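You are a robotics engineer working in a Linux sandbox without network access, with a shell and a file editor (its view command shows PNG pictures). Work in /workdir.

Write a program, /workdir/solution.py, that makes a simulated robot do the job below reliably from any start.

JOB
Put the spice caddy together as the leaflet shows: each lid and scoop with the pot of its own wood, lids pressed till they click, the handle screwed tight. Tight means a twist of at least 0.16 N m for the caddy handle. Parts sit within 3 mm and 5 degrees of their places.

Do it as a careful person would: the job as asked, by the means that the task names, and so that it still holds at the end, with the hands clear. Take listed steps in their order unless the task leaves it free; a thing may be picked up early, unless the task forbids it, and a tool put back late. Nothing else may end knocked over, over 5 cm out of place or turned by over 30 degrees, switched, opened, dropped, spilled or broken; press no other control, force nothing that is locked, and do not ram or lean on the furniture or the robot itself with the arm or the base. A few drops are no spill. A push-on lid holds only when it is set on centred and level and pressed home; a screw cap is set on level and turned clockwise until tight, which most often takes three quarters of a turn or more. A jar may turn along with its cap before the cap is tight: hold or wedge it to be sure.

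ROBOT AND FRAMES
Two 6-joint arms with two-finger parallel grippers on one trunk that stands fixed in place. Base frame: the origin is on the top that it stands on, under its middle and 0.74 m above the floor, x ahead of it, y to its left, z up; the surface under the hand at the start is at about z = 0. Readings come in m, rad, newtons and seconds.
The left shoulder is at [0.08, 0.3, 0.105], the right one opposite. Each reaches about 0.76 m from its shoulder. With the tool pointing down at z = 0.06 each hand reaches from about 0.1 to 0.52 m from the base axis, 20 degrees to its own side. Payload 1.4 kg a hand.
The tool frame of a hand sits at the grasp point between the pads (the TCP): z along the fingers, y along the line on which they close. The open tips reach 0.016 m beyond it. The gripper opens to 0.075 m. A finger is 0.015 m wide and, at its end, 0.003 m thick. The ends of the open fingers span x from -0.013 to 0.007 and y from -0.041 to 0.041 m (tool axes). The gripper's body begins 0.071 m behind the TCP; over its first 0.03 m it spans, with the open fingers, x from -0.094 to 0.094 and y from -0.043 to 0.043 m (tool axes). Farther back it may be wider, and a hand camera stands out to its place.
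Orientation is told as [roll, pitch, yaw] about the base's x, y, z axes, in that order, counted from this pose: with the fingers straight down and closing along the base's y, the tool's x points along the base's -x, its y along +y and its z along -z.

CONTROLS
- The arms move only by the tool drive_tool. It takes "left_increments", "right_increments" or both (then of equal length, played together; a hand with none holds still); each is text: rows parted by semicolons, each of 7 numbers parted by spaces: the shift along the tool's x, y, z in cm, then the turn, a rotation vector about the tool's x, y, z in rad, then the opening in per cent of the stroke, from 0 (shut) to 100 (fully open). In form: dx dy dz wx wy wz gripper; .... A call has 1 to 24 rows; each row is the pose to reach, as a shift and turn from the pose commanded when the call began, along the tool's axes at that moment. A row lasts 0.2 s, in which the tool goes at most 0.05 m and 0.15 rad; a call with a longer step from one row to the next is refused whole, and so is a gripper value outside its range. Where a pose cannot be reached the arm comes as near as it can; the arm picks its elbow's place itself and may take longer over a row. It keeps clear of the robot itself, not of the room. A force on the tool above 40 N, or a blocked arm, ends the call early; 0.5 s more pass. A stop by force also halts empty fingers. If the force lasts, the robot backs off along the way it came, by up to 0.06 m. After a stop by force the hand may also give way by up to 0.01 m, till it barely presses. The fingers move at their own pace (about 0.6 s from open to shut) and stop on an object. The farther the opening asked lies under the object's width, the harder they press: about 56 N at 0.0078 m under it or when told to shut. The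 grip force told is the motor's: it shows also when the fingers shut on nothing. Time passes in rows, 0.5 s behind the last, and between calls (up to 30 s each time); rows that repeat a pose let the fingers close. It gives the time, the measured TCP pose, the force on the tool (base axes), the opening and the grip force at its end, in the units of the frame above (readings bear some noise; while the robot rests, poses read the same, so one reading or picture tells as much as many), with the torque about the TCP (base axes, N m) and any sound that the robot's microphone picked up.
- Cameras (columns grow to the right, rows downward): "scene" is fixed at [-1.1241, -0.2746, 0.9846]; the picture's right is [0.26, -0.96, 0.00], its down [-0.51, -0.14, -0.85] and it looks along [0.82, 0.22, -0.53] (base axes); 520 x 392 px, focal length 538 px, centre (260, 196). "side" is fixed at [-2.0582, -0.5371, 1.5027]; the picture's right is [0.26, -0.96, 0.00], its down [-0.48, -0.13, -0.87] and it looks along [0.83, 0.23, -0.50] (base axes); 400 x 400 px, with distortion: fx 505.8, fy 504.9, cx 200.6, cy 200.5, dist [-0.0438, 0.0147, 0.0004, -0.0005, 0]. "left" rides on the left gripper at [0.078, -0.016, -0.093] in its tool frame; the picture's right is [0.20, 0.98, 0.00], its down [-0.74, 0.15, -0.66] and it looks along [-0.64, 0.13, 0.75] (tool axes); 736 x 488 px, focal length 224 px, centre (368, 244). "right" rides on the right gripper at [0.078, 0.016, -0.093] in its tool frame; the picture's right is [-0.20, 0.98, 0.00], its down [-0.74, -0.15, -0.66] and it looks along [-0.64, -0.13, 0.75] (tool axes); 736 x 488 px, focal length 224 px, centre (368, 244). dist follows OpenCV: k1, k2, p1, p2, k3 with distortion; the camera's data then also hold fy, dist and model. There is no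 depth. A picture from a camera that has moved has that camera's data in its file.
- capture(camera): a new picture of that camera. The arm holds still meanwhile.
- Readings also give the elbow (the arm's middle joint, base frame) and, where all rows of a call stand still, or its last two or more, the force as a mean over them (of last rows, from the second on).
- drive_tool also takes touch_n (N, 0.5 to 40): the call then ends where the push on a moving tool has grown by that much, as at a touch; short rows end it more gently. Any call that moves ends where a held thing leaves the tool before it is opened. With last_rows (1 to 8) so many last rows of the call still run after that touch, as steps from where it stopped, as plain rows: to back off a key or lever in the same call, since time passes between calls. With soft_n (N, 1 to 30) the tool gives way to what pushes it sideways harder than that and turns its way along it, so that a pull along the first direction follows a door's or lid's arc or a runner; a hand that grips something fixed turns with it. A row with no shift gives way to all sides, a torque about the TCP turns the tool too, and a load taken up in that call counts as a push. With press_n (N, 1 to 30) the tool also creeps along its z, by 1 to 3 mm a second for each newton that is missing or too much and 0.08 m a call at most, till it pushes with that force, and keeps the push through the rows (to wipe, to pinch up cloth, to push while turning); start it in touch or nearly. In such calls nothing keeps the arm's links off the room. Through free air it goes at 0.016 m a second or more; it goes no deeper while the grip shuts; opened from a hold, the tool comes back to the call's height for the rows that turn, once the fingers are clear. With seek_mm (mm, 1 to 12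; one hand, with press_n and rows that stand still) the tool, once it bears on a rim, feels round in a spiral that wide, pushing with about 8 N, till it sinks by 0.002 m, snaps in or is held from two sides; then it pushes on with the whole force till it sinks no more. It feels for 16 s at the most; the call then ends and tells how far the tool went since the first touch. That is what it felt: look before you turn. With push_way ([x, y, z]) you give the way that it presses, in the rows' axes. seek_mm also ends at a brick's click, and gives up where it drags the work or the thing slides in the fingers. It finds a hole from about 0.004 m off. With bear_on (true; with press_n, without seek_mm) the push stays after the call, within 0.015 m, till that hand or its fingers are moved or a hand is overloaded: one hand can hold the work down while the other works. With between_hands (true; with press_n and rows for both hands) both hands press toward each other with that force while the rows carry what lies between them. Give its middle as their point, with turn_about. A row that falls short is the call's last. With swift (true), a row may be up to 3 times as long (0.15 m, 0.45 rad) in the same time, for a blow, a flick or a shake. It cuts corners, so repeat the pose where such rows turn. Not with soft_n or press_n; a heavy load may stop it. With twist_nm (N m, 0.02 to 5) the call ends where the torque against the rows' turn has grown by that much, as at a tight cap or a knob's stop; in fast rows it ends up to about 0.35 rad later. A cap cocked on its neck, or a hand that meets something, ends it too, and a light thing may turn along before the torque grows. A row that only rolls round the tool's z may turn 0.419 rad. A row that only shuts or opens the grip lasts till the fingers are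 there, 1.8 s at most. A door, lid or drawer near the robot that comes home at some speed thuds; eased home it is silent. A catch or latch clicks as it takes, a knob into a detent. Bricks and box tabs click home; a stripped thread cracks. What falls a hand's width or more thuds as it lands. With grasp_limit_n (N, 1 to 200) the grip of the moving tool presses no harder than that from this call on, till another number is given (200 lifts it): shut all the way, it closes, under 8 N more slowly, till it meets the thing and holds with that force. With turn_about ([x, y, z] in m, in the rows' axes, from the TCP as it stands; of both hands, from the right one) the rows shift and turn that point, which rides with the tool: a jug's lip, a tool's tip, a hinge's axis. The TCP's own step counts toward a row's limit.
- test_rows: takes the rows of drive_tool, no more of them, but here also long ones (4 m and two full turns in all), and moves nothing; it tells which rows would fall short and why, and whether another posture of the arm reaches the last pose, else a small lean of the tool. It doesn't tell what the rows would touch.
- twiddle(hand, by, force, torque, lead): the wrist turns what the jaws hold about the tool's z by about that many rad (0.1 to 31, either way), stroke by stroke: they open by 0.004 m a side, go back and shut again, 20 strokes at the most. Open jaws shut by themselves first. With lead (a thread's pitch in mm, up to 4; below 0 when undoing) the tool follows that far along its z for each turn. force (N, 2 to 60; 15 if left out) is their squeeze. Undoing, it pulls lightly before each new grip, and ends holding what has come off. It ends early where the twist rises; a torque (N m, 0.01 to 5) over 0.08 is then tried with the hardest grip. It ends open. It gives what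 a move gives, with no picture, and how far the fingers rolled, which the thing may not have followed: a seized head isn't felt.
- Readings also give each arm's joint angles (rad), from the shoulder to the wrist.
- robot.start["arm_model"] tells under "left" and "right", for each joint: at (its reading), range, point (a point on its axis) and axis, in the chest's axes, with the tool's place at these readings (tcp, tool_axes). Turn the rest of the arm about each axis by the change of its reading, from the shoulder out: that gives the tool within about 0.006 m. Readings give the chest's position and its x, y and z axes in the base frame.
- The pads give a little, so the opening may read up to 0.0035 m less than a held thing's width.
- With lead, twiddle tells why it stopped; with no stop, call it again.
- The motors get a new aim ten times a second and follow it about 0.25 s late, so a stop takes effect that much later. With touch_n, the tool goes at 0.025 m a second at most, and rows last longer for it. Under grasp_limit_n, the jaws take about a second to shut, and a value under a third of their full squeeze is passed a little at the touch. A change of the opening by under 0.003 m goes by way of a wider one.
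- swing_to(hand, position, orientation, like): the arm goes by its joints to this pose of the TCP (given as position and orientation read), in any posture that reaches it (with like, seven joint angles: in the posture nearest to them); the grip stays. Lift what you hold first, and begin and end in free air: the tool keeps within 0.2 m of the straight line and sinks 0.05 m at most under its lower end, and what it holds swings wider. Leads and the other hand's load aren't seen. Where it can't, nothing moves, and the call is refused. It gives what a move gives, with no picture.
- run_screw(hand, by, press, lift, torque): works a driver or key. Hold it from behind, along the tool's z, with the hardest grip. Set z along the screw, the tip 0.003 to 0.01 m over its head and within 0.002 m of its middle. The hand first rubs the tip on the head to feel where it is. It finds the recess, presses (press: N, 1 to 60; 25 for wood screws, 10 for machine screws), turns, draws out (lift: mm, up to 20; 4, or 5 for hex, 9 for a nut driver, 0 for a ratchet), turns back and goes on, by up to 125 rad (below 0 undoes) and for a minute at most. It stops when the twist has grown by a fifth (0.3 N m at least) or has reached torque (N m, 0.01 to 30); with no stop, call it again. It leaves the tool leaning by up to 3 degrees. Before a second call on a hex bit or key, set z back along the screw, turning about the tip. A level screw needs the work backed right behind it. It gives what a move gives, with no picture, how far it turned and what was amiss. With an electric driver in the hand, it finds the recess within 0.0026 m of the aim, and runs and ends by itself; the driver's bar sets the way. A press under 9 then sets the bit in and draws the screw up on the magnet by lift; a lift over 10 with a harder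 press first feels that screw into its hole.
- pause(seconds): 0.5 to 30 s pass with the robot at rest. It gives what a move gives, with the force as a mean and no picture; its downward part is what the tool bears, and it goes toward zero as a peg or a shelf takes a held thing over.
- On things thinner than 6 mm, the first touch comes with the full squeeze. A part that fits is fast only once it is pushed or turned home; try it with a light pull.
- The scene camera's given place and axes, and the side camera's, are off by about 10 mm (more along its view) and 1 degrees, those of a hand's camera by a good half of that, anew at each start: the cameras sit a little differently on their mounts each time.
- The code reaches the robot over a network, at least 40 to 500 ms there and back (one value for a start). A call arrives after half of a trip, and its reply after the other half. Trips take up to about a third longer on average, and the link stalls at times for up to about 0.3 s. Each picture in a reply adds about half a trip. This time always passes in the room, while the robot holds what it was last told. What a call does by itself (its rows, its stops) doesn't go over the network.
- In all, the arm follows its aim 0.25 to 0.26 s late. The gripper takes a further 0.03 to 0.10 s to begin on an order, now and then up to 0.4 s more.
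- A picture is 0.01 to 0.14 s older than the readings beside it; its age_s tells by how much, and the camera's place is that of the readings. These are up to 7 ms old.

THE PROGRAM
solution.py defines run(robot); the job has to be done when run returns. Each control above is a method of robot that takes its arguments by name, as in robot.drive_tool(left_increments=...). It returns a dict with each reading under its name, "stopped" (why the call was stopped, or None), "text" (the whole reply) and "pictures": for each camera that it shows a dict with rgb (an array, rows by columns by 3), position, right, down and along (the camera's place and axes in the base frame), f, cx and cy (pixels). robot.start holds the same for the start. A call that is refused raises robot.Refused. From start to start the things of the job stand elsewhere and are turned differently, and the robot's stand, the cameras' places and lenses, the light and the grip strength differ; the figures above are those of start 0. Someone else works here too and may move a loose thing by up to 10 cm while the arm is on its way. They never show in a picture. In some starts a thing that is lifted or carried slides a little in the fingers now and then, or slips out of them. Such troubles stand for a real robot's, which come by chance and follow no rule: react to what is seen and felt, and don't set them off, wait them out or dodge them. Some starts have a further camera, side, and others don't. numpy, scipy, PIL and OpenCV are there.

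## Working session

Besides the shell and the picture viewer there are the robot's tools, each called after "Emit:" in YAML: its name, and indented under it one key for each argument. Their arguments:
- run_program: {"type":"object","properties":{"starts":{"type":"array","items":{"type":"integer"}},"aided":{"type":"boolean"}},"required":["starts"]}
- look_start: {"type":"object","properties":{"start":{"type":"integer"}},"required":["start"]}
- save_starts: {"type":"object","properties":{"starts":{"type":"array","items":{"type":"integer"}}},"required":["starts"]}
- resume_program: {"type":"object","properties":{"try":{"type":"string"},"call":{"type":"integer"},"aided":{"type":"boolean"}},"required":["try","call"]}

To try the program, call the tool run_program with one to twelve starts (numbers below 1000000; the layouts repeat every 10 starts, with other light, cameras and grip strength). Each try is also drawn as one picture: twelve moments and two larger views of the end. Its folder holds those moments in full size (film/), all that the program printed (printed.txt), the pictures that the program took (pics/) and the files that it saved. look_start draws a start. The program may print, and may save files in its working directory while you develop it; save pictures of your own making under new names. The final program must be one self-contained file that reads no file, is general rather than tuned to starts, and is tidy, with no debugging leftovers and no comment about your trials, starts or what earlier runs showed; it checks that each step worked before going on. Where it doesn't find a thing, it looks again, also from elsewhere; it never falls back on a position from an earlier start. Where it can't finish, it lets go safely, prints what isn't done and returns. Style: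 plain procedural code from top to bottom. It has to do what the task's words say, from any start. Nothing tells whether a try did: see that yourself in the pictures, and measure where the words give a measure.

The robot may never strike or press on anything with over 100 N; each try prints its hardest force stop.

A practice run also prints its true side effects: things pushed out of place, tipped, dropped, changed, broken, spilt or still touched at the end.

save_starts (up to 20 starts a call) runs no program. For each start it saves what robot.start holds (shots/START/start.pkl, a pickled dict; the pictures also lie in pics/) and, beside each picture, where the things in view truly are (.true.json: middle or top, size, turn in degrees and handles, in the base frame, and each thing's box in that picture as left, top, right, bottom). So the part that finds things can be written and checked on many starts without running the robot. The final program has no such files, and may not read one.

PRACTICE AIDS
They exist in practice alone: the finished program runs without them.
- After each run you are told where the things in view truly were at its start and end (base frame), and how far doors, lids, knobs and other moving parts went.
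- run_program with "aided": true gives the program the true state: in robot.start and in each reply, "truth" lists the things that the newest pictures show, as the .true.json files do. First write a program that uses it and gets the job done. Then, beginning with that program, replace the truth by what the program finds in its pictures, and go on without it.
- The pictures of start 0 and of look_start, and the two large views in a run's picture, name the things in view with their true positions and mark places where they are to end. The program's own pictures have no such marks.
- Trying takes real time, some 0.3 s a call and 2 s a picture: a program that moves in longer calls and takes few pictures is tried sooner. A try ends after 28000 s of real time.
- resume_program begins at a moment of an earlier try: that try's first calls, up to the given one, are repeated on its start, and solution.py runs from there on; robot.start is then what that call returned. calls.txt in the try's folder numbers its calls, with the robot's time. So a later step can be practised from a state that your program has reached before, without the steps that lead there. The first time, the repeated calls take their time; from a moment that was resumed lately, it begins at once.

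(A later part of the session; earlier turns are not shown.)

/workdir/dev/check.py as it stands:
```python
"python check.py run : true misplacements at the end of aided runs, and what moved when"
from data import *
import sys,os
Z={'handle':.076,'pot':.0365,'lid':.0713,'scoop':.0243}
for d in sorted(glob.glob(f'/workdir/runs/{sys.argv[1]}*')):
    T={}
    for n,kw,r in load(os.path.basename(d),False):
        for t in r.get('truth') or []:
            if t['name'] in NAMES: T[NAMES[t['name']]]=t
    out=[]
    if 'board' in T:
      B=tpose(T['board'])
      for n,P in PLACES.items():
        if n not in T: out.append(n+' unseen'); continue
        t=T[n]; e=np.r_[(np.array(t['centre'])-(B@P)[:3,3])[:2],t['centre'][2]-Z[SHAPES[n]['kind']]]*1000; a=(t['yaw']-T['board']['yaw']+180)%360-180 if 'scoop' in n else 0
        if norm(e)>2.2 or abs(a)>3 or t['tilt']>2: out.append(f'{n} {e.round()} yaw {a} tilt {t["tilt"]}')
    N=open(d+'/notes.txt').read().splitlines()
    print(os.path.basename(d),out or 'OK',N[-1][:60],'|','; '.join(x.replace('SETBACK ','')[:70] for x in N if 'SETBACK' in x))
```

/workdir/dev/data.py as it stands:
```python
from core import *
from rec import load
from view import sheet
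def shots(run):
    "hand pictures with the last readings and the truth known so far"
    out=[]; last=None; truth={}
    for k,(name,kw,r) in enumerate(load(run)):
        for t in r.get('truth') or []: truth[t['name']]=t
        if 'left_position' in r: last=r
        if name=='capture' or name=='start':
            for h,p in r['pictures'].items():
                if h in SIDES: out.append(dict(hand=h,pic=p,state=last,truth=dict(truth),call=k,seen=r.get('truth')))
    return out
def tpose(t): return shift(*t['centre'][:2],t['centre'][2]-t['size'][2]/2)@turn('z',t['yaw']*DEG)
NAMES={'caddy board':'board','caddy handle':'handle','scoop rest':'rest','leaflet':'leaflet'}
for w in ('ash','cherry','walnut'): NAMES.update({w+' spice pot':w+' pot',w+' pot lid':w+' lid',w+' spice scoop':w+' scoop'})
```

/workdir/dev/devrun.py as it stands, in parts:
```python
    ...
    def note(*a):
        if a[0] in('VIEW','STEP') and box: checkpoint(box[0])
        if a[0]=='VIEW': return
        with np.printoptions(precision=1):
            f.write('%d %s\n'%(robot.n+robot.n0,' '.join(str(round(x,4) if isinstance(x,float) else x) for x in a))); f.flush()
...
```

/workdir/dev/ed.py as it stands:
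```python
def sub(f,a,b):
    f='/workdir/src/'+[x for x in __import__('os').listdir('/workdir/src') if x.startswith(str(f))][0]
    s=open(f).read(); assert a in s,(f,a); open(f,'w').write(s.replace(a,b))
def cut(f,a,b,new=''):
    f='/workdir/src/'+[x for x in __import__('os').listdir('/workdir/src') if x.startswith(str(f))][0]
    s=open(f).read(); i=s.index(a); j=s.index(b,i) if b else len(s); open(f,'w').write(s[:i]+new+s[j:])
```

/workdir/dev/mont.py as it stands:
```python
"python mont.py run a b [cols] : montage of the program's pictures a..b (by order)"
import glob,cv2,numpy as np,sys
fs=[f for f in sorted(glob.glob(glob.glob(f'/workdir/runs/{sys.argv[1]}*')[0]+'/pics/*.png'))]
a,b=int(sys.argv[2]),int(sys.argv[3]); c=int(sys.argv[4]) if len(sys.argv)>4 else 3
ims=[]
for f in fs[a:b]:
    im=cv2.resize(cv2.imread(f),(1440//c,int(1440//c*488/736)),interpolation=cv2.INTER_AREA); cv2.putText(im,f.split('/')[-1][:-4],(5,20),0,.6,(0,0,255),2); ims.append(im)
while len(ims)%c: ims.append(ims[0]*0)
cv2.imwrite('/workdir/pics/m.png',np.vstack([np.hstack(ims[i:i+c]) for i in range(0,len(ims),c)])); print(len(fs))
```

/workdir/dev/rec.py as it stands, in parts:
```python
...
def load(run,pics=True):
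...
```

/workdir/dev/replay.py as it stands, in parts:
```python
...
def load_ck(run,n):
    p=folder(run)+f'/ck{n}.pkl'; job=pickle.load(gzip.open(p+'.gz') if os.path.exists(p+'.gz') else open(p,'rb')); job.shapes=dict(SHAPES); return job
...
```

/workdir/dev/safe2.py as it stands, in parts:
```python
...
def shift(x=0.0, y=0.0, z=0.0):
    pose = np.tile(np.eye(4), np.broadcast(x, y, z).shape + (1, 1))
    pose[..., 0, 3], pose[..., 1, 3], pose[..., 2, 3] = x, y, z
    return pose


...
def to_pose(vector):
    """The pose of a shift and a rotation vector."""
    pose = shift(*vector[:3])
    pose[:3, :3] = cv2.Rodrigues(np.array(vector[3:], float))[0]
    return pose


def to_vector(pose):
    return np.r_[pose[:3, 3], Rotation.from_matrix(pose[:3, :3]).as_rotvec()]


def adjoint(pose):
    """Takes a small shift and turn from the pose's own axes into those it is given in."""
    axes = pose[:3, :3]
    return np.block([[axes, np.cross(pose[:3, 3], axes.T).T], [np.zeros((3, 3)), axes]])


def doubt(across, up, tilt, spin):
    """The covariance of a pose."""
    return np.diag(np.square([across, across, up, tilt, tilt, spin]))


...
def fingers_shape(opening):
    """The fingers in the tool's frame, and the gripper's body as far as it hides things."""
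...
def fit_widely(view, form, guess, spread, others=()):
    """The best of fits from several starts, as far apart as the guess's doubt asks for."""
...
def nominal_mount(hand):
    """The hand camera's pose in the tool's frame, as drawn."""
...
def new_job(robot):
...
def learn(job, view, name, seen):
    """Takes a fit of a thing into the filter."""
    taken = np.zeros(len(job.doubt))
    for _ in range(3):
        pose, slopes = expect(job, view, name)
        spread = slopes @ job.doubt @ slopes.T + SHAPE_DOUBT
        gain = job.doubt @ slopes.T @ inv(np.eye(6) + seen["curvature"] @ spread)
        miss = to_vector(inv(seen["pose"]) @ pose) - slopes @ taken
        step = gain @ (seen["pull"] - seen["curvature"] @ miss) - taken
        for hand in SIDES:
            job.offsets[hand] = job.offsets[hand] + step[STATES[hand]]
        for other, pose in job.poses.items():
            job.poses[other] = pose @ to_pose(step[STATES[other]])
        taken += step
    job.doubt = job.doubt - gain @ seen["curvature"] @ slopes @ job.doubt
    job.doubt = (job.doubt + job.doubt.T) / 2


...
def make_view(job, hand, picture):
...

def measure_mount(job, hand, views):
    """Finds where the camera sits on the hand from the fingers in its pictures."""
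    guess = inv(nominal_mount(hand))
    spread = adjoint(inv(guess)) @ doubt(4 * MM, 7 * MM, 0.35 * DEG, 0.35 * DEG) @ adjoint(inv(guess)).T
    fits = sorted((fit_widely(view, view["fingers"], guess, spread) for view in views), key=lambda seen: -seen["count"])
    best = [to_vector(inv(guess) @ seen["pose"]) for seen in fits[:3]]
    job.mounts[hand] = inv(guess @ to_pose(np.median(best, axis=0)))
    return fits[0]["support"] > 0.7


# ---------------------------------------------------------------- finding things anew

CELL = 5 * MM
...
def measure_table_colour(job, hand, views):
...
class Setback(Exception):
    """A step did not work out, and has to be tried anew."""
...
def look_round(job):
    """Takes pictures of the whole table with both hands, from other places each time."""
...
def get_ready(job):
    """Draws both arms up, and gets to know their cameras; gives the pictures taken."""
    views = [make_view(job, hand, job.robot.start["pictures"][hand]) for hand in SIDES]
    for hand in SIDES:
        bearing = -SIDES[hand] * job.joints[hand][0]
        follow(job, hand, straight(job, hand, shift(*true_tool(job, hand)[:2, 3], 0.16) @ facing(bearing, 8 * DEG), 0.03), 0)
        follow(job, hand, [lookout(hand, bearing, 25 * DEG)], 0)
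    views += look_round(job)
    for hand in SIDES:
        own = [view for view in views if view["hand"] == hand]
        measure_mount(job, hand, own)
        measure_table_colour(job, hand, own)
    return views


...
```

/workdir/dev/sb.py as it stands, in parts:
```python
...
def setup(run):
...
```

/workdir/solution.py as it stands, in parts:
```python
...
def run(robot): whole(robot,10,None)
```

View /workdir/pics/m.png

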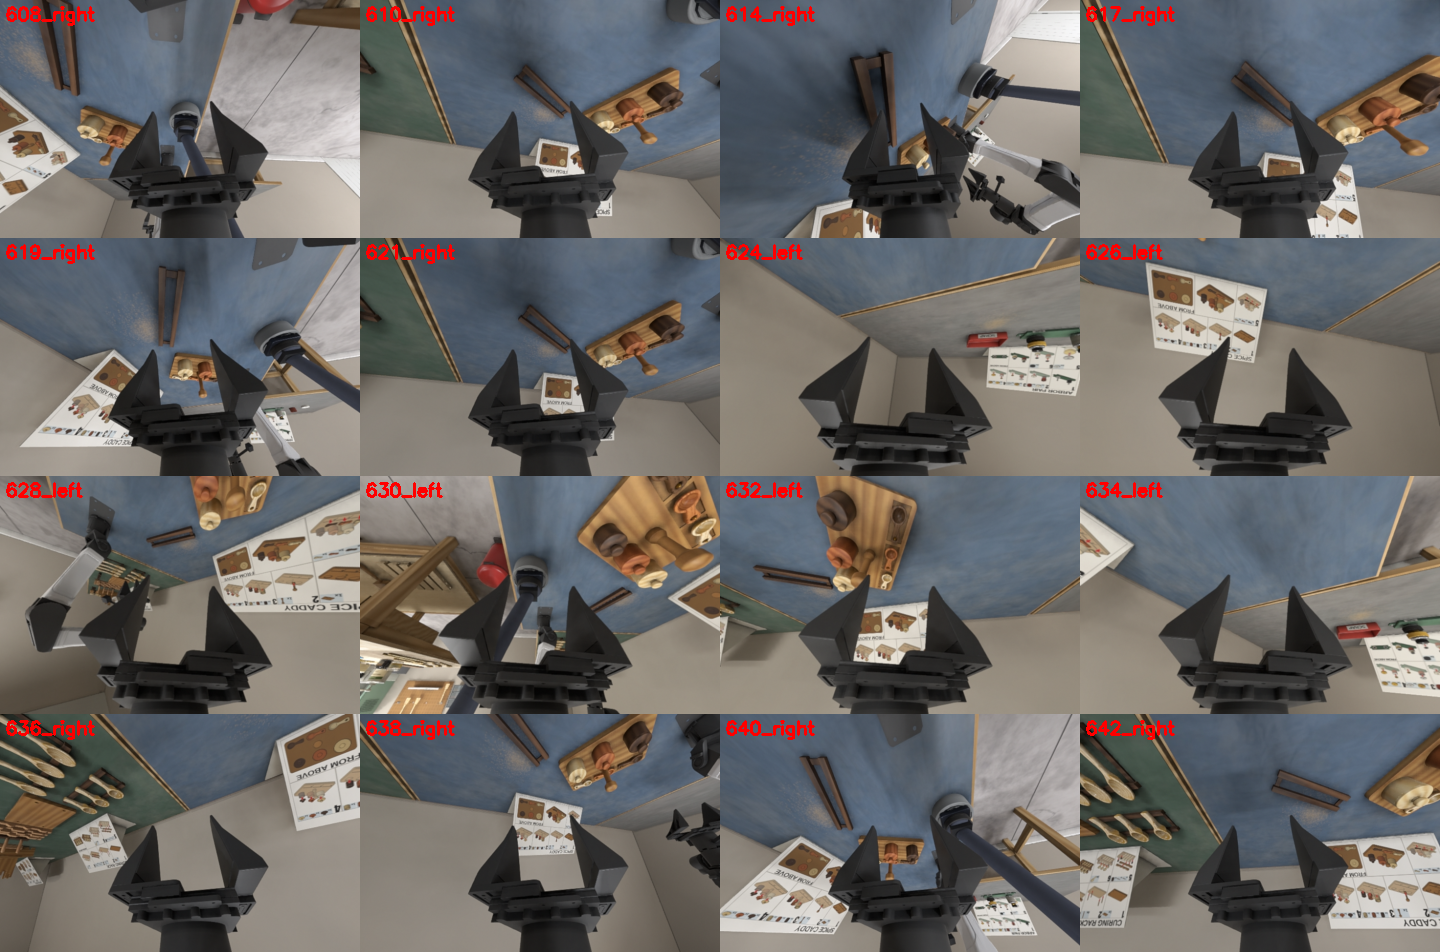

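```bash
cd /workdir; python dev/mont.py 027_start102 90 102 4; cp pics/m.png pics/m1.png; sed -n 470,531p runs/027_start102/calls.txt | sed 's/ s drive_tool//; s/ s capture/C/' | tr '\n' ';';  n=$(ls runs/027_start107/pics/*.png | wc -l); python dev/mont.py 027_start107 $((n-20)) $n 4
```

```text
129
470 807.7;471 809.0;472 810.4;473 812.1;474 813.9;475 814.1C;476 819.5;477 819.6C;478 822.5;479 824.7;480 824.9C;481 827.5;482 829.5;483 830.5;484 832.2;485 834.2;486 834.4C;487 842.3;488 846.6;489 846.8C;490 850.8;491 852.7;492 852.9C;493 855.1;494 856.8;495 857.0C;496 859.2;497 860.7;498 862.2;499 862.4C;500 864.7;501 866.2;502 867.8;503 870.1;504 871.2;505 872.3;506 874.0;507 875.7;508 875.9C;509 880.8;510 880.9C;511 887.4;512 888.9;513 891.4;514 891.6C;515 897.7;516 898.6;517 898.8C;518 901.5;519 911.1;520 911.3C;521 914.9;522 917.5;523 917.6C;524 920.4;525 922.1;526 924.7;527 932.5;528 932.8C;529 935.0;530 937.3;531 939.3;208
```

View /workdir/pics/m1.png

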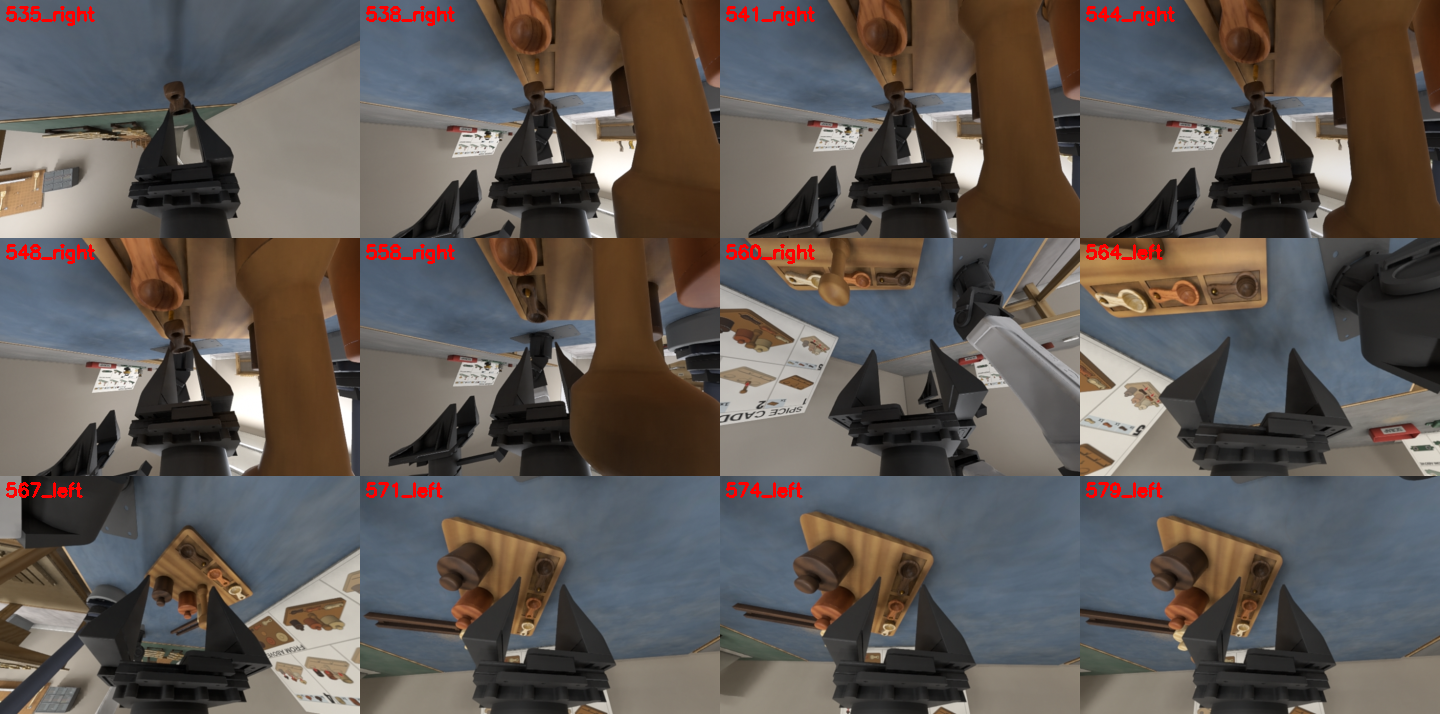

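View /workdir/pics/m.png

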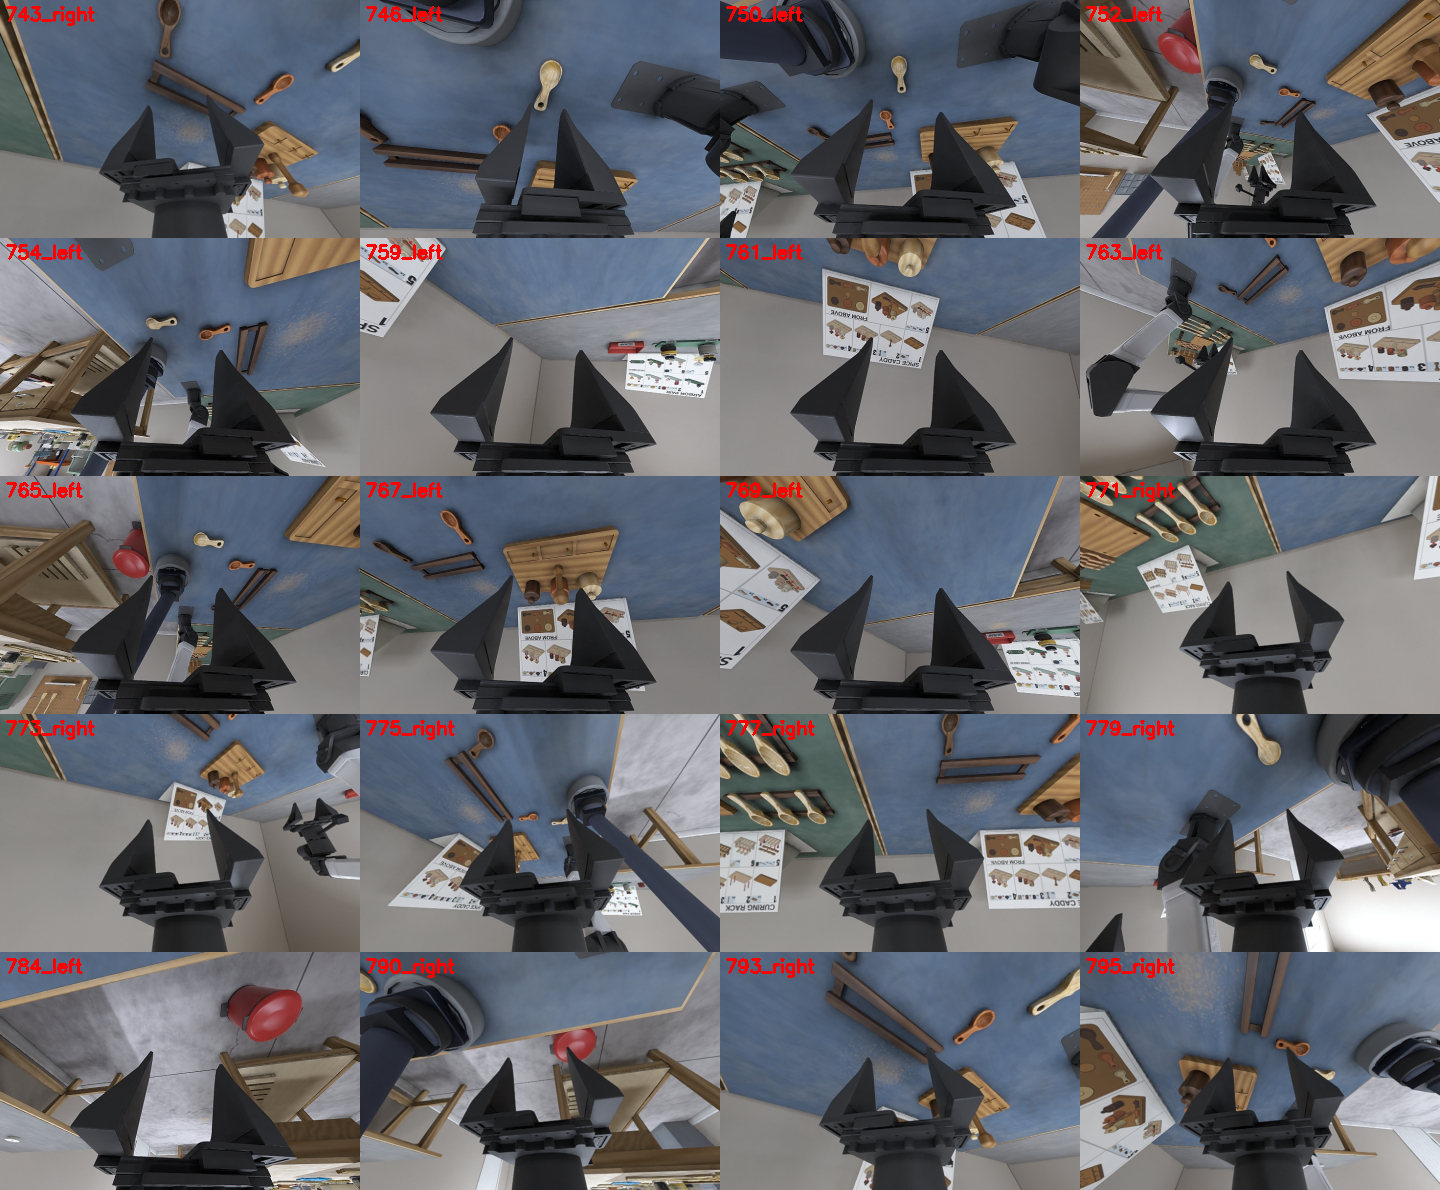

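```bash
cd /workdir; grep -l "left the tool" runs/*/notes.txt; echo; for f in runs/02[0-8]*/notes.txt; do awk -v f=$f '/STEP/{s=$3" "$4} /gripped/{n=0} /held tight/{n++; if(n>1 && $4<0.7) {p=1; t=$4} else p=0} /held wide/{if(p && $4>t+0.2) print substr(f,6,12), s, t, $0; p=0}' $f; done | cut -c1-140 | head -50
```

```text
runs/022_start53/notes.txt
runs/024_start71/notes.txt
runs/026_start82/notes.txt
runs/026_start86/notes.txt

022_start53/ cherry lid 0.61 320    held wide 0.91 42 [ 0.7  0.5 -0.9  0.3  4.2  0. ]
022_start59/ walnut scoop 0.57 478    held wide 0.78 61 [-0.7  0.1 -1.9 -1.   5.1  0.5]
024_start70/ ash pot 0.69 203    held wide 0.89 62 [ 1.9  0.3 -0.3  0.  -0.9 -0.4]
024_start73/ cherry lid 0.69 309    held wide 0.98 45 [ 0.6  0.4 -0.8  0.3  4.5  0. ]
024_start74/ ash scoop 0.3 387    held wide 0.94 105 [-0.3  0.9  0.  -0.6 -0.2  3.1]
024_start77/ ash pot 0.3 191    held wide 0.68 91 [ 0.4 -0.9 -3.8  1.6 -2.6  0.4]
024_start77/ ash pot 0.66 194    held wide 0.92 119 [ 0.6  0.9 -3.  -1.7  1.3 -0.2]
```

```bash
cd /workdir; grep -B9 "did not go" runs/028_start10[23]/notes.txt | grep -E "line up|lowered|SETBACK|held|drive" | cut -c19-170 | head -60
```

```text
notes.txt-303    held tight 0.98 62 [-0.  -0.  -0.1 -0.1  0.1  0. ]
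notes.txt-304 drive r 7  miss [-0.1  0.8 -1.5] F [0.9, 2.6, 0.3] 0.0173  
notes.txt-305 drive r 5  miss [0.1 0.1 0.3] F [1.3, 2.2, 1.0] 0.0173  
notes.txt-305 line up [-0.1 -0.   9.9 -0.8 -0.2 -0.2]
notes.txt-306 drive r 5  miss [ 0.2 -0.3  7.4] F [-0.1, 2.4, 2.9] 0.0173  
notes.txt-306 lowered [ 0.5 -0.   7.2  0.3 -0.8  0. ]
notes.txt:306 SETBACK the cherry lid did not go into its place
notes.txt-341    held tight 0.9 47 [-0.1 -0.  -0.   0.   0.  -0. ]
notes.txt-342 drive r 11  miss [ 0.8  1.1 -4.8] F [1.3, 4.1, 0.7] 0.0176  
notes.txt-343 drive r 7  miss [0.8 0.2 0.1] F [0.2, 3.5, 2.0] 0.0176  
notes.txt-343 line up [ 0.6 -0.4  9.6 -0.1 -0.2  0.1]
notes.txt-344 drive r 5  miss [-0.1 -0.5  6.7] F [1.0, 3.2, 3.5] 0.0176  
notes.txt-344 lowered [ 0.1  0.2  6.4  0.3 -1.   0.1]
notes.txt:344 SETBACK the walnut lid did not go into its place
notes.txt-352    held tight 0.94 49 [-0. -0. -0.  0.  0.  0.]
notes.txt-353 drive r 6  miss [-0.3  1.3  0.3] F [0.3, 0.5, 1.3] 0.0176  
notes.txt-354 drive r 8  miss [-0.3 -0.3 -3.4] F [1.0, 4.3, 0.6] 0.0176  
notes.txt-354 line up [-0.9  0.   6.4 -0.2  0.8  0.2]
notes.txt-355 drive r 4  miss [-0.  -1.1  6.5] F [-0.4, 3.6, 3.0] 0.0176  
notes.txt-355 lowered [-0.6 -0.3  6.4  0.1 -0.5  0.2]
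notes.txt:355 SETBACK the walnut lid did not go into its place
notes.txt-191    held tight 0.87 59 [-0.1 -0.  -0.  -0.   0.1 -0. ]
notes.txt-192 drive l 6  miss [0.4 0.7 0.7] F [-0.7, -0.8, 0.5] 0.0544  
notes.txt-193 drive l 5  miss [ 0.4 -0.8 -0.6] F [0.1, -0.4, 1.2] 0.0544  
notes.txt-193 line up [ 0.7 -0.5 10.4 -0.  -0.3 -0.4]
notes.txt-194 drive l 6  miss [ 7.2  0.  10.2] F [-0.8, -0.5, 3.3] 0.0544  
notes.txt-194 lowered [ 8.2  1.2  7.7  0.3 -2.  -0.2]
notes.txt:194 SETBACK the ash pot did not go into its place
notes.txt-202    held tight 0.89 60 [ 0. -0. -0. -0. -0. -0.]
notes.txt-203 drive l 6  miss [-0.6 -0.1 -0.4] F [-0.2, -0.7, 0.9] 0.0544  
notes.txt-204 drive l 5  miss [0.1 0.  0.3] F [-0.6, -0.7, 0.5] 0.0544  
notes.txt-204 line up [ 0.2 -0.  11.3  0.2 -0.2  0.2]
notes.txt-205 drive l 6  miss [ 4.9  0.9 10. ] F [-3.0, 0.2, 5.5] 0.0544  
notes.txt-205 lowered [ 5.6  1.8  7.4  0.3 -1.7  0.1]
notes.txt:205 SETBACK the ash pot did not go into its place
notes.txt-213    held tight 0.91 62 [-0. -0. -0. -0.  0. -0.]
notes.txt-214 drive l 6  miss [-0.3  0.3  0.3] F [-1.0, -0.2, 1.6] 0.0544  
notes.txt-215 drive l 5  miss [-0.3 -0.1 -0.2] F [-0.2, -0.1, 1.8] 0.0544  
notes.txt-215 line up [-0.1 -0.1 10.8  0.3 -0.2 -0.1]
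notes.txt-216 drive l 6  miss [3.3 0.9 9.8] F [-3.2, 0.5, 5.2] 0.0544  
notes.txt-216 lowered [ 3.7  1.6  7.1  0.4 -1.1  0.1]
notes.txt:216 SETBACK the ash pot did not go into its place
```

```bash
cd /workdir/dev; export OMP_NUM_THREADS=1 OPENBLAS_NUM_THREADS=1; cat acc.py grips.py rel.py; python check.py 028; for f in ../runs/02[48]*/notes.txt; do echo -n "${f:8:12} "; awk '/STEP/{s=$3" "$4} /plan/&&s~/scoop/{printf "| %s %s%s c%s ", substr($3,1,1),substr($5,1,1),$6,$(NF-2)} /placed/&&s~/scoop/{$1=$2=$3=$4=""; gsub(/ +/," "); printf "%s",$0} END{print ""}' $f; done | cut -c1-330
```

```text
"python acc.py run : true scoop errors in the board's frame (board refined from all parts) against what the program measured"
from data import *
import sys,os,re
from scipy.optimize import least_squares
for d in sorted(glob.glob(f'/workdir/runs/{sys.argv[1]}*')):
    T={}
    for n,kw,r in load(os.path.basename(d),False):
        for t in r.get('truth') or []:
            if t['name'] in NAMES: T[NAMES[t['name']]]=t
    b=T['board']; x0=np.r_[b['centre'][:2],b['yaw']*DEG]; Bp=lambda x:shift(x[0],x[1])@turn('z',x[2])
    f=lambda x:np.r_[(x-x0)/[.3e-3,.3e-3,.29*DEG],np.concatenate([((Bp(x)@PLACES[n])[:2,3]-T[n]['centre'][:2])/(.35e-3 if n=='handle' else .55e-3) for n in PLACES if 'scoop' not in n and 'lid' not in n])]
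    B=Bp(least_squares(f,x0).x); N=open(d+'/notes.txt').read(); o=[]
    for n in PLACES:
        if 'scoop' in n:
            e=apply(inv(B@PLACES[n]),T[n]['centre'])[:2]*1e3; m=re.findall(f'placed {n} \[(.*)\]',N)
            m=np.array(m[-1].split(),float) if m else np.zeros(6)
            o.append('%4.1f %4.1f %2d (%4.1f %4.1f %4.1f)'%(*e,round((T[n]['yaw']-yaw_of(B)/DEG+180)%360-180),m[0],m[1],m[5]))
    print(d[-3:],' | '.join(o))
import glob,sys,re
pat=sys.argv[2] if len(sys.argv)>2 else 'scoop'
for f in sorted(sum((glob.glob(f'/workdir/runs/{r}*/notes.txt') for r in sys.argv[1].split(',')),[])):
    cur=None
    for l in open(f):
        w=l.split()
        if len(w)<2: continue
        if w[1]=='plan':
            if cur: print(cur)
            cur=(f.split('/')[3][-3:]+' '+' '.join(w[:6])).replace(' plan','') if pat in l else None; k=0
        elif cur and w[1]=='at': cur+=' at '+' '.join(l[l.index('[')+1:].split()[:3])
        elif cur and w[1]=='gripped' and k==0: cur+=' w %.1f F%s'%(float(w[-3])*1e3,w[-1])
        elif cur and w[1]=='held' and w[2]=='wide' and k==0: cur+=' held '+w[3]+' '+re.sub(' +',' ',l[l.index('['):].strip()); k=1
        elif cur and w[1]=='SETBACK': cur+=' !'+(' DROP' if 'left the tool' in l else ' '.join(w[4:9]))
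    if cur: print(cur)
"python rel.py run : sideways motion of the tool at each release into a place"
from data import *
import sys,os,re
for d in sorted(glob.glob(f'/workdir/runs/{sys.argv[1]}*')):
    L=load(os.path.basename(d),False); N=open(d+'/notes.txt').read().splitlines(); n0=int(open(d+'/n0.txt').read())
    for i,l in enumerate(N):
        w=l.split()
        if w[1]=='plan': cur=w[2:6]
        if w[1]=='lowered' and 'scoop' in cur:
            n=int(w[0])-n0; h=[k for k in L[n][1] if 'incr' in k][0].split('_')[0]; P=[read_pose(L[n+k][2],h) for k in range(5) if L[n+k][0]=='drive_tool']
            pl=[x for x in N[i:i+40] if 'placed' in x and ' '.join(cur[:2]) in x][:1]
            if pl and int(pl[0].split()[0])<n+n0+7: print(d[-2:],n+n0,h[0],cur[3].rjust(2),'w%.0f'%(L[n][2][h+'_opening']*1e3),'dy',' '.join('%4.1f'%((inv(P[0])@p)[1,3]*1e3) for p in P[1:]),'dz %4.1f'%((P[2]-P[0])[2,3]*1e3),'F',np.array(L[n][2][h+'_ft_force']),' '.join(pl[0][pl[0].index('[')+1:-1].split()[1::4]))
028_start101 OK 495 END 739 70 | 322 the walnut lid cannot be put down as it is held; 325 the walnut lid cannot be put down as it is held; 397 the cherry scoop is not where it was
028_start102 OK 519 END 767 70 | 256 the ash lid is not where it was; 306 the cherry lid did not go into its place; 344 the walnut lid did not go into its place; 355 the walnut lid did not go into its place
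028_start103 OK 522 END 824 78 | 194 the ash pot did not go into its place; 205 the ash pot did not go into its place; 216 the ash pot did not go into its place
028_start106 ['handle [-182.  423.  -61.] yaw 0 tilt 88', 'ash pot [ 99. 208. -11.] yaw 0 tilt 0', 'cherry pot [115. 290. -11.] yaw 0 tilt 0', 'walnut pot [-80. 167. -11.] yaw 0 tilt 0', 'ash lid [ 127. -598.  -55.] yaw 0 tilt 0', 'cherry lid [  75. -406.  -55.] yaw 0 tilt 0', 'walnut lid [ 118. -378.  -55.] yaw 0 tilt 0', 'ash scoop [ -51. -232.  -17.] yaw 13.0 tilt 0', 'cherry scoop [-103. -284.  -17.] yaw -143.0 tilt 0', 'walnut scoop [-125. -106.  -17.] yaw 69.0 tilt 0'] 599 END 1072 178 | 27 the handle is not where it was; 65 the fingers did not close on the handle as they should; 69 the handle is not where it was; 149 the handle is not to be found; 215 the handle is not to be found; 297 the handle is not to be found; 372 the handle is not to be found; 443 the handle is not to be found; 446 the right arm did not get where it was sent; 512 the handle is not to be found; 598 the handle is not to be found
028_start107 OK 468 END 630 56 | 180 the ash pot is not where it was
024_start70/ | a l27 c1.4  [-0.6 0.1 -1. -0. 0.1 0.3] [-0.6 0.1 -1. -0. 0.1 0.3] [-0.6 0.1 -1. -0. 0.1 0.3] [-0.6 0.1 -1. -0. 0.1 0.3]| c l15 c4.9  [ 0.7 -0.4 -0.9 -0.9 -0.8 0.6] [ 0.7 -0.4 -0.9 -0.9 -0.8 0.6] [ 0.7 -0.4 -0.9 -0.9 -0.8 0.6] [ 0.7 -0.4 -0.9 -0.9 -0.8 0.6]| w r4 c4.7 | w l15 c0.7  [-0.2 0.5 -0.2 -0.3 -0.6 0. ] [-0
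024_start71/ | a l38 c2.0  [-0.4 0.5 0.2 -0.1 0.3 0.6] [-0.4 0.5 0.2 -0.1 0.3 0.6] [-0.4 0.5 0.2 -0.1 0.3 0.6] [-0.4 0.5 0.2 -0.1 0.3 0.6]| c r4 c4.6 | c r5 c5.3 | c l14 c1.6  [-1. -0.2 -0.9 -0.5 -1. 1.1] [-1. -0.2 -0.9 -0.5 -1. 1.1] [-1. -0.2 -0.9 -0.5 -1. 1.1] [-1. -0.2 -0.9 -0.5 -1. 1.1]| w l4 c3.9 | w l15 c0.7 | w l16 c1.5  
024_start72/ | a r13 c5.7 | a l27 c0.8  [-0.5 -1.1 -0.7 0.4 -0. 0.1] [-0.5 -1.1 -0.7 0.4 -0. 0.1] [-0.5 -1.1 -0.7 0.4 -0. 0.1] [-0.5 -1.1 -0.7 0.4 -0. 0.1]| c r2 c5.9  [ 0.4 -3. -0.4 1. 0.2 -3.9] [ 0.1 -3.1 -0.2 0.8 -0. -4.2] [ 0.3 -2.9 -0.5 1.4 0.5 -4.5] [ 0.1 -2.7 -1. 0.2 -0. -3.9]| w r4 c7.3 | w l4 c3.9  [-0.1 0.6 -1.2 -0.3 0
024_start73/ | a r4 c5.0 | a l38 c1.7  [ 0.1 0.5 -0. 0.2 0.8 -1.1] [ 0.1 0.5 -0. 0.2 0.8 -1.1] [ 0.1 0.5 -0. 0.2 0.8 -1.1] [ 0.1 0.5 -0. 0.2 0.8 -1.1]| c l16 c5.0  [ 0.4 -0. -0.8 -1.4 0.2 0. ] [ 0.4 -0. -0.8 -1.4 0.2 0. ] [ 0.4 -0. -0.8 -1.4 0.2 0. ] [ 0.4 -0. -0.8 -1.4 0.2 0. ]| w l16 c1.1  [-0.6 -0.4 -1.4 -2.1 -1. 0.1] [-0.6 -
024_start74/ | a r4 c4.4 | a l26 c1.2  [-0.1 0.8 -0.6 -0. -0.1 0.5] [-0.1 0.8 -0.6 -0. -0.1 0.5] [-0.1 0.8 -0.6 -0. -0.1 0.5] [-0.1 0.8 -0.6 -0. -0.1 0.5]| c l14 c2.2  [ 1.2 1.7 -1.1 -1. -1. 5.2] [ 1.1 2.2 -1.1 -1.8 -1.7 4.2] [ 0.9 2.7 -0.7 -0.9 -1.2 3.3] [ 1.3 2.2 -1.5 -1.4 -0.5 4.9]| c l14 c3.0  [ 0.1 -2.9 -1.1 0. -1.1 -6.3] [
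024_start75/ | a r15 c4.6 | a l27 c1.0  [-1.7 -0.7 -0.9 0.3 -0.2 0.1] [-1.7 -0.7 -0.9 0.3 -0.2 0.1] [-1.7 -0.7 -0.9 0.3 -0.2 0.1] [-1.7 -0.7 -0.9 0.3 -0.2 0.1]| c l14 c2.4  [ 0.8 -0.6 -1.6 -0.2 -1.5 0.3] [ 0.8 -0.6 -1.6 -0.2 -1.5 0.3] [ 0.8 -0.6 -1.6 -0.2 -1.5 0.3] [ 0.8 -0.6 -1.6 -0.2 -1.5 0.3]| w l28 c2.2  [ 0.3 -0.5 -0.5 2.2 
024_start76/ | a r27 c2.7  [-0.2 0.7 -0.5 -0.8 0.2 0.5] [-0.2 0.7 -0.5 -0.8 0.2 0.5] [-0.2 0.7 -0.5 -0.8 0.2 0.5] [-0.2 0.7 -0.5 -0.8 0.2 0.5]| c r3 c2.3  [-0.5 0.4 -1. -0.7 0.7 1.5] [-0.5 0.4 -1. -0.7 0.7 1.5] [-0.5 0.4 -1. -0.7 0.7 1.5] [-0.5 0.4 -1. -0.7 0.7 1.5]| w l15 c0.8  [ 1.4 0.1 -1.3 -1. -1.7 0.7] [ 1.4 0.1 -1.3 -1. -1
024_start77/ | a r16 c5.0 | a l26 c1.0  [ 0.5 -0.6 -0.5 0.2 -0.2 -0.3] [ 0.5 -0.6 -0.5 0.2 -0.2 -0.3] [ 0.5 -0.6 -0.5 0.2 -0.2 -0.3] [ 0.5 -0.6 -0.5 0.2 -0.2 -0.3]| c l3 c2.4  [ 0.7 0.5 -0.4 0.2 -0.2 1.8] [ 0.7 0.5 -0.4 0.2 -0.2 1.8] [ 0.7 0.5 -0.4 0.2 -0.2 1.8] [ 0.7 0.5 -0.4 0.2 -0.2 1.8]| w r28 c1.7  [ 0.1 -0.5 -0.1 -0.2 0.1 
024_start78/ | a l27 c1.7  [-0.7 1.4 -0.2 -0.1 0.6 1.2] [-0.7 1.4 -0.2 -0.1 0.6 1.2] [-0.7 1.4 -0.2 -0.1 0.6 1.2] [-0.7 1.4 -0.2 -0.1 0.6 1.2]| c r16 c5.8 | c l3 c2.1  [-1.1 -0.6 -0.5 0.7 -0.4 0.3] [-1.1 -0.6 -0.5 0.7 -0.4 0.3] [-1.1 -0.6 -0.5 0.7 -0.4 0.3] [-1.1 -0.6 -0.5 0.7 -0.4 0.3]| w r6 c2.5  [-1.1 -1. -0.7 -1.1 0.1 -0.7] 
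024_start79/ | a r4 c4.0 | a r5 c4.2 | a l27 c0.9  [-1.8 0.4 -0.2 0.1 -0.2 0.7] [-1.8 0.4 -0.2 0.1 -0.2 0.7] [-1.8 0.4 -0.2 0.1 -0.2 0.7] [-1.8 0.4 -0.2 0.1 -0.2 0.7]| c r15 c5.9 | c l14 c2.2  [-0.4 -1.1 -1.3 -0.2 -1.1 0.7] [-0.4 -1.1 -1.3 -0.2 -1.1 0.7] [-0.4 -1.1 -1.3 -0.2 -1.1 0.7] [-0.4 -1.1 -1.3 -0.2 -1.1 0.7]| w l15 c2.5  
028_start101 | a l18 c4.1  [ 0.7 0. -0.3 -0.4 0.7 -0.5] [ 0.7 0. -0.3 -0.4 0.7 -0.5] [ 0.7 0. -0.3 -0.4 0.7 -0.5] [ 0.7 0. -0.3 -0.4 0.7 -0.5]| c r4 c4.6 | c r4 c4.7 | c l14 c1.6  [-0.3 -0. -1.3 -0.9 -0.3 0.9] [-0.3 -0. -1.3 -0.9 -0.3 0.9] [-0.3 -0. -1.3 -0.9 -0.3 0.9] [-0.3 -0. -1.3 -0.9 -0.3 0.9]| w l4 c3.9 | w l15 c0.7  [-0.2
028_start102 | a r13 c5.7 | a l27 c0.8  [ 0.1 -0.7 -0.4 0.3 0.1 1.1] [ 0.1 -0.7 -0.4 0.3 0.1 1.1] [ 0.1 -0.7 -0.4 0.3 0.1 1.1] [ 0.1 -0.7 -0.4 0.3 0.1 1.1]| c r4 c7.7 | c l3 c4.7  [-0.6 1. -0.7 0.3 -0.1 0.8] [-0.6 1. -0.7 0.3 -0.1 0.8] [-0.6 1. -0.7 0.3 -0.1 0.8] [-0.6 1. -0.7 0.3 -0.1 0.8]| w r19 c11.1  [-0.3 0.4 0.2 -0.7 0. -0
028_start103 | a l5 c6.2 | a l3 c3.2  [ 0.1 -0.3 -0.1 0.7 -0.3 -0.7] [ 0.1 -0.3 -0.1 0.7 -0.3 -0.7] [ 0.1 -0.3 -0.1 0.7 -0.3 -0.7] [ 0.1 -0.3 -0.1 0.7 -0.3 -0.7]| c r4 c10.2 | c l15 c7.1  [-0.6 0.2 -1.1 -1.2 -0.3 0.2] [-0.6 0.2 -1.1 -1.2 -0.3 0.2] [-0.6 0.2 -1.1 -1.2 -0.3 0.2] [-0.6 0.2 -1.1 -1.2 -0.3 0.2]| w l16 c1.4  [-0.4 0.1
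028_start106 
028_start107 | a r16 c5.1 | a l3 c1.1  [ 0.7 -0.4 -0.3 0.6 -0. 0.3] [ 0.7 -0.4 -0.3 0.6 -0. 0.3] [ 0.7 -0.4 -0.3 0.6 -0. 0.3] [ 0.7 -0.4 -0.3 0.6 -0. 0.3]| c l14 c2.8  [-0.1 0.3 -1.3 -0.4 -1.2 1.2] [-0.1 0.3 -1.3 -0.4 -1.2 1.2] [-0.1 0.3 -1.3 -0.4 -1.2 1.2] [-0.1 0.3 -1.3 -0.4 -1.2 1.2]| w r28 c1.7  [ 0.4 -0.8 0.2 -0.6 -0. 1.2] 
```

```bash
cd /workdir/dev; export OMP_NUM_THREADS=1 OPENBLAS_NUM_THREADS=1; python - <<'E'
from ed import *
cut(50,'def measure_mount',None,'''def measure_mount(job, hand, views):
    """Finds where the camera sits on the hand from the fingers in its pictures; tells whether they bear it out."""
    guess = inv(nominal_mount(hand))
    spread = adjoint(inv(guess)) @ doubt(4 * MM, 9 * MM, 0.35 * DEG, 0.35 * DEG) @ adjoint(inv(guess)).T
    rough = max((fit_widely(view, view["fingers"], shift(z=depth * MM) @ guess, spread)
                 for view in views for depth in (-20, 0, 20)), key=lambda seen: seen["count"] * seen["support"])
    fits = sorted((fit(view, view["fingers"], guess, spread, (), (3, 2, 2), rough["pose"]) for view in views),
                  key=lambda seen: -seen["count"])[:3]
    job.mounts[hand] = inv(guess @ to_pose(np.median([to_vector(inv(guess) @ seen["pose"]) for seen in fits], axis=0)))
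    note("mount", hand, [round(seen["support"], 2) for seen in fits], (job.mounts[hand] - nominal_mount(hand))[:3, 3] / MM)
    return fits[0]["support"] > 0.8
''')
E
cat > mb.py <<'E'
from sb import *
from multiprocessing import Pool
def one(run):
    NOTES.clear(); t=time.time()
    try: job,views,T=setup(run)
    except Exception as e: return run,repr(e)
    return run[2:],[x[6:] for x in NOTES if 'mount' in x],round(time.time()-t,1)
runs=[os.path.basename(d) for d in sorted(glob.glob('/workdir/runs/02[248]_*'))]
np.set_printoptions(precision=1)
for r in Pool(8).map(one,runs): print(*r)
E
nproc; python mb.py
```

```text
1
2_start50 ['left [1.0, 1.0, 1.0] [ 5.9 -7.8  6.9]', 'right [1.0, 1.0, 1.0] [-7.1  0.2  7.3]'] 11.5
2_start53 ['left [1.0, 1.0, 1.0] [6.4 0.2 2.8]', 'right [1.0, 1.0, 0.99] [-6.  -0.8 10.8]'] 11.0
2_start55 ['left [1.0, 1.0, 1.0] [-3.7  1.   8.1]', 'right [1.0, 1.0, 1.0] [ 0.2  7.  -0.5]'] 12.2
2_start56 ['left [1.0, 1.0, 1.0] [ 6.7 -8.2 -2. ]', 'right [1.0, 1.0, 1.0] [ 0.5 -2.1 -8.4]'] 12.3
2_start57 ['left [1.0, 1.0, 1.0] [-1.9 -4.7 -1.2]', 'right [1.0, 1.0, 1.0] [ 2.6 -3.1  4. ]'] 8.8
2_start58 ['left [1.0, 1.0, 1.0] [ 4.9 -3.4 -3. ]', 'right [1.0, 0.99, 0.99] [-6.5  0.6  9.3]'] 9.9
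2_start59 ['left [1.0, 1.0, 1.0] [-1.9  5.6  4.9]', 'right [1.0, 1.0, 1.0] [-1.7  1.9  7.1]'] 14.0
4_start70 ['left [1.0, 1.0, 1.0] [1.2 6.9 4.9]', 'right [1.0, 1.0, 0.99] [ 6.1 -3.9 -2. ]'] 13.1
4_start71 ['left [1.0, 0.99, 0.99] [-5.   0.6  4.7]', 'right [1.0, 1.0, 1.0] [-4.2  8.2  5.2]'] 12.7
4_start72 ['left [1.0, 1.0, 1.0] [ 4.2  5.3 -8.4]', 'right [1.0, 1.0, 0.98] [-8.4 -1.7  2.4]'] 11.1
4_start73 ['left [1.0, 1.0, 1.0] [ 7.4  5.2 -4.2]', 'right [1.0, 1.0, 0.99] [0.5 0.6 2.6]'] 11.8
4_start74 ['left [1.0, 1.0, 1.0] [-3.2  7.9  3.1]', 'right [1.0, 1.0, 0.99] [ 0.8 -1.2  1.5]'] 12.9
4_start75 ['left [1.0, 1.0, 1.0] [-9.1  3.3 22.2]', 'right [1.0, 1.0, 0.98] [-5.9 -1.   8.5]'] 10.6
4_start76 ['left [1.0, 1.0, 1.0] [-3.2  4.7  3.8]', 'right [1.0, 1.0, 1.0] [ 4.4  1.6 -1.8]'] 11.1
4_start77 ['left [1.0, 1.0, 1.0] [0.6 5.  4.5]', 'right [1.0, 1.0, 1.0] [ 6.8  0.3 -3.5]'] 10.9
4_start78 ['left [1.0, 1.0, 1.0] [ 9.2 -3.8 -2.9]', 'right [1.0, 1.0, 1.0] [ 5.2  2.4 -0.4]'] 10.2
4_start79 ['left [1.0, 1.0, 1.0] [-0.2 -4.8  0.3]', 'right [1.0, 1.0, 1.0] [-4.6  3.7  5.5]'] 7.2
8_start101 ['left [1.0, 1.0, 0.99] [11.7 -2.1 -5.1]', 'right [1.0, 1.0, 0.99] [ 1.4 -6.4  1.4]'] 7.5
8_start102 ['left [1.0, 1.0, 1.0] [-2.2 -1.2  0.9]', 'right [1.0, 1.0, 1.0] [ 8.5 -0.8 -9.6]'] 6.5
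8_start103 ['left [1.0, 1.0, 1.0] [ 8.5 -3.1  0.3]', 'right [1.0, 1.0, 1.0] [-6.9 -7.7 11.5]'] 6.7
8_start106 ['left [1.0, 1.0, 1.0] [-11.4  -8.1   8.8]', 'right [1.0, 1.0, 1.0] [-4.3  4.2 -2.9]'] 6.8
8_start107 ['left [1.0, 1.0, 0.99] [-7.2 -6.  10. ]', 'right [1.0, 1.0, 1.0] [  0.7   2.7 -11.6]'] 5.8
```

```bash
cd /workdir/dev; export OMP_NUM_THREADS=1 OPENBLAS_NUM_THREADS=1; python - <<'E'
from ed import *
sub(75,'''    views += look_round(job)
    for hand in SIDES:
        own = [view for view in views if view["hand"] == hand]
        measure_mount(job, hand, own)
        measure_table_colour(job, hand, own)
    return views
''','''    for _ in range(3):
        views += look_round(job)
        own = {hand: [view for view in views if view["hand"] == hand] for hand in SIDES}
        if all(measure_mount(job, hand, own[hand]) for hand in SIDES):
            for hand in SIDES:
                measure_table_colour(job, hand, own[hand])
            return views
    raise Setback("the hand cameras do not show the fingers")
''')
E
cat > mkfb.py <<'E'
"bench cases for finding: (tag, job, view, names, truth)"
from replay import *
import lzma
cases=[]
def pack(v): return {**{k:x for k,x in v.items() if k not in('tints','fingers')},'rgb':cv2.imencode('.png',v['rgb'].astype(np.uint8))[1]}
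for d in sorted(glob.glob('/workdir/runs/02[468]_*')):
    run=os.path.basename(d); N=open(d+'/notes.txt').read().splitlines(); L=load(run,False); Ts=[]; T={}
    for n,kw,r in L:
        T={**T,**{NAMES[t['name']]:t for t in r.get('truth') or [] if t['name'] in NAMES}}; Ts.append(T)
    if run[:3]=='026': picks=[(int(l.split()[0]),[' '.join(l.split()[2:])]) for l in N if ' SHOT ' in l]
    elif run[-3:]=='106': continue
    else:
        n=max(i for i,x in enumerate(L) if x[0]=='capture'); picks=[(n,[w+' scoop' for w in WOODS])]
    for n,names in picks:
        job=load_ck(run,n); p=L[n][2]['pictures']; h=list(p)[0]; v=make_view(job,h,{**p[h],'rgb':cv2.imdecode(p[h]['rgb'],1)}); del job.shapes
        job.fitted=[x for x in job.fitted if x not in names]
        for x in names: job.poses.pop(x,None); job.lost.pop(x,None)
        cases.append((run[2]+run[9:]+':%d'%n,job,pack(v),names,Ts[n]))
pickle.dump(cases,gzip.open('fb.pkl.gz','wb',compresslevel=1)); print(len(cases))
E
python mkfb.py; cat > fb.py <<'E'
from replay import *
import copy,time
CASES=pickle.load(gzip.open('/workdir/dev/fb.pkl.gz','rb'))
def case(i):
    tag,job,v,names,T=CASES[i]; job=copy.deepcopy(job)
    for k,x in vars(new_job(type('R',(),{'start':job.reply}))).items(): hasattr(job,k) or setattr(job,k,x)
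    return tag,job,{**v,'rgb':cv2.imdecode(v['rgb'],1).astype(np.float32),'fingers':fingers_shape(min(job.reply[v['hand']+'_opening'],STROKE))},names,T
E
python - <<'E'
from fb import *
for i,(tag,job,v,names,T) in enumerate(CASES):
    if len(names)==1 and i%2==0: t=T[names[0]]; print(i,tag,names[0],t['centre'][2],t['tilt'],end=' | ')
print([i for i,c in enumerate(CASES) if len(c[3])>1])
E
```

```text
122
10 681:43 walnut scoop 0.026 6 | 12 681:64 cherry scoop 0.007 0 | 14 681:85 ash scoop 0.007 0 | 16 681:105 walnut lid 0.03 0 | 18 681:126 cherry lid 0.043 27 | 20 681:148 ash lid 0.016 0 | 22 681:169 walnut pot 0.023 90 | 24 681:188 cherry pot 0.026 90 | 26 681:212 handle 0.056 0 | 28 682:43 walnut scoop 0.027 0 | 30 682:63 cherry scoop 0.041 2 | 32 682:94 walnut lid 0.016 0 | 34 682:113 cherry lid 0.043 27 | 36 682:135 ash lid 0.016 0 | 38 682:159 cherry pot 0.026 90 | 40 682:183 ash pot 0.025 180 | 42 682:204 handle 0.035 88 | 44 684:43 walnut scoop 0.007 0 | 46 684:63 cherry scoop 0.007 0 | 48 684:82 ash scoop 0.007 0 | 50 684:105 walnut lid 0.036 0 | 52 684:125 cherry lid 0.036 180 | 54 684:145 ash lid 0.03 0 | 56 684:164 walnut pot 0.023 90 | 58 684:185 cherry pot 0.026 90 | 60 684:206 ash pot 0.028 90 | 62 684:224 handle 0.015 88 | 64 685:43 walnut scoop 0.007 0 | 66 685:64 cherry scoop 0.014 133 | 68 685:84 ash scoop 0.007 0 | 70 685:104 walnut lid 0.016 0 | 72 685:125 cherry lid 0.018 129 | 74 685:147 ash lid 0.02 10 | 76 685:168 walnut pot 0.037 116 | 78 685:187 cherry pot 0.044 159 | 80 685:207 ash pot 0.027 90 | 82 685:225 handle 0.015 88 | 84 686:41 walnut scoop 0.007 0 | 86 686:61 cherry scoop 0.007 0 | 88 686:100 walnut lid 0.017 125 | 90 686:120 cherry lid 0.018 129 | 92 686:140 ash lid 0.022 21 | 94 686:161 walnut pot 0.023 90 | 96 686:181 cherry pot 0.026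 90 | 98 686:205 ash pot 0.025 0 | 100 689:43 walnut scoop 0.007 0 | 102 689:63 cherry scoop 0.026 4 | 104 689:83 ash scoop 0.027 6 | 106 689:108 cherry lid 0.022 27 | 108 689:128 ash lid 0.041 15 | 110 689:148 walnut pot 0.023 90 | 112 689:170 cherry pot 0.026 90 | 114 689:192 ash pot 0.05 13 | 116 689:211 handle 0.056 0 | [0, 1, 2, 3, 4, 5, 6, 7, 8, 9, 118, 119, 120, 121]
```

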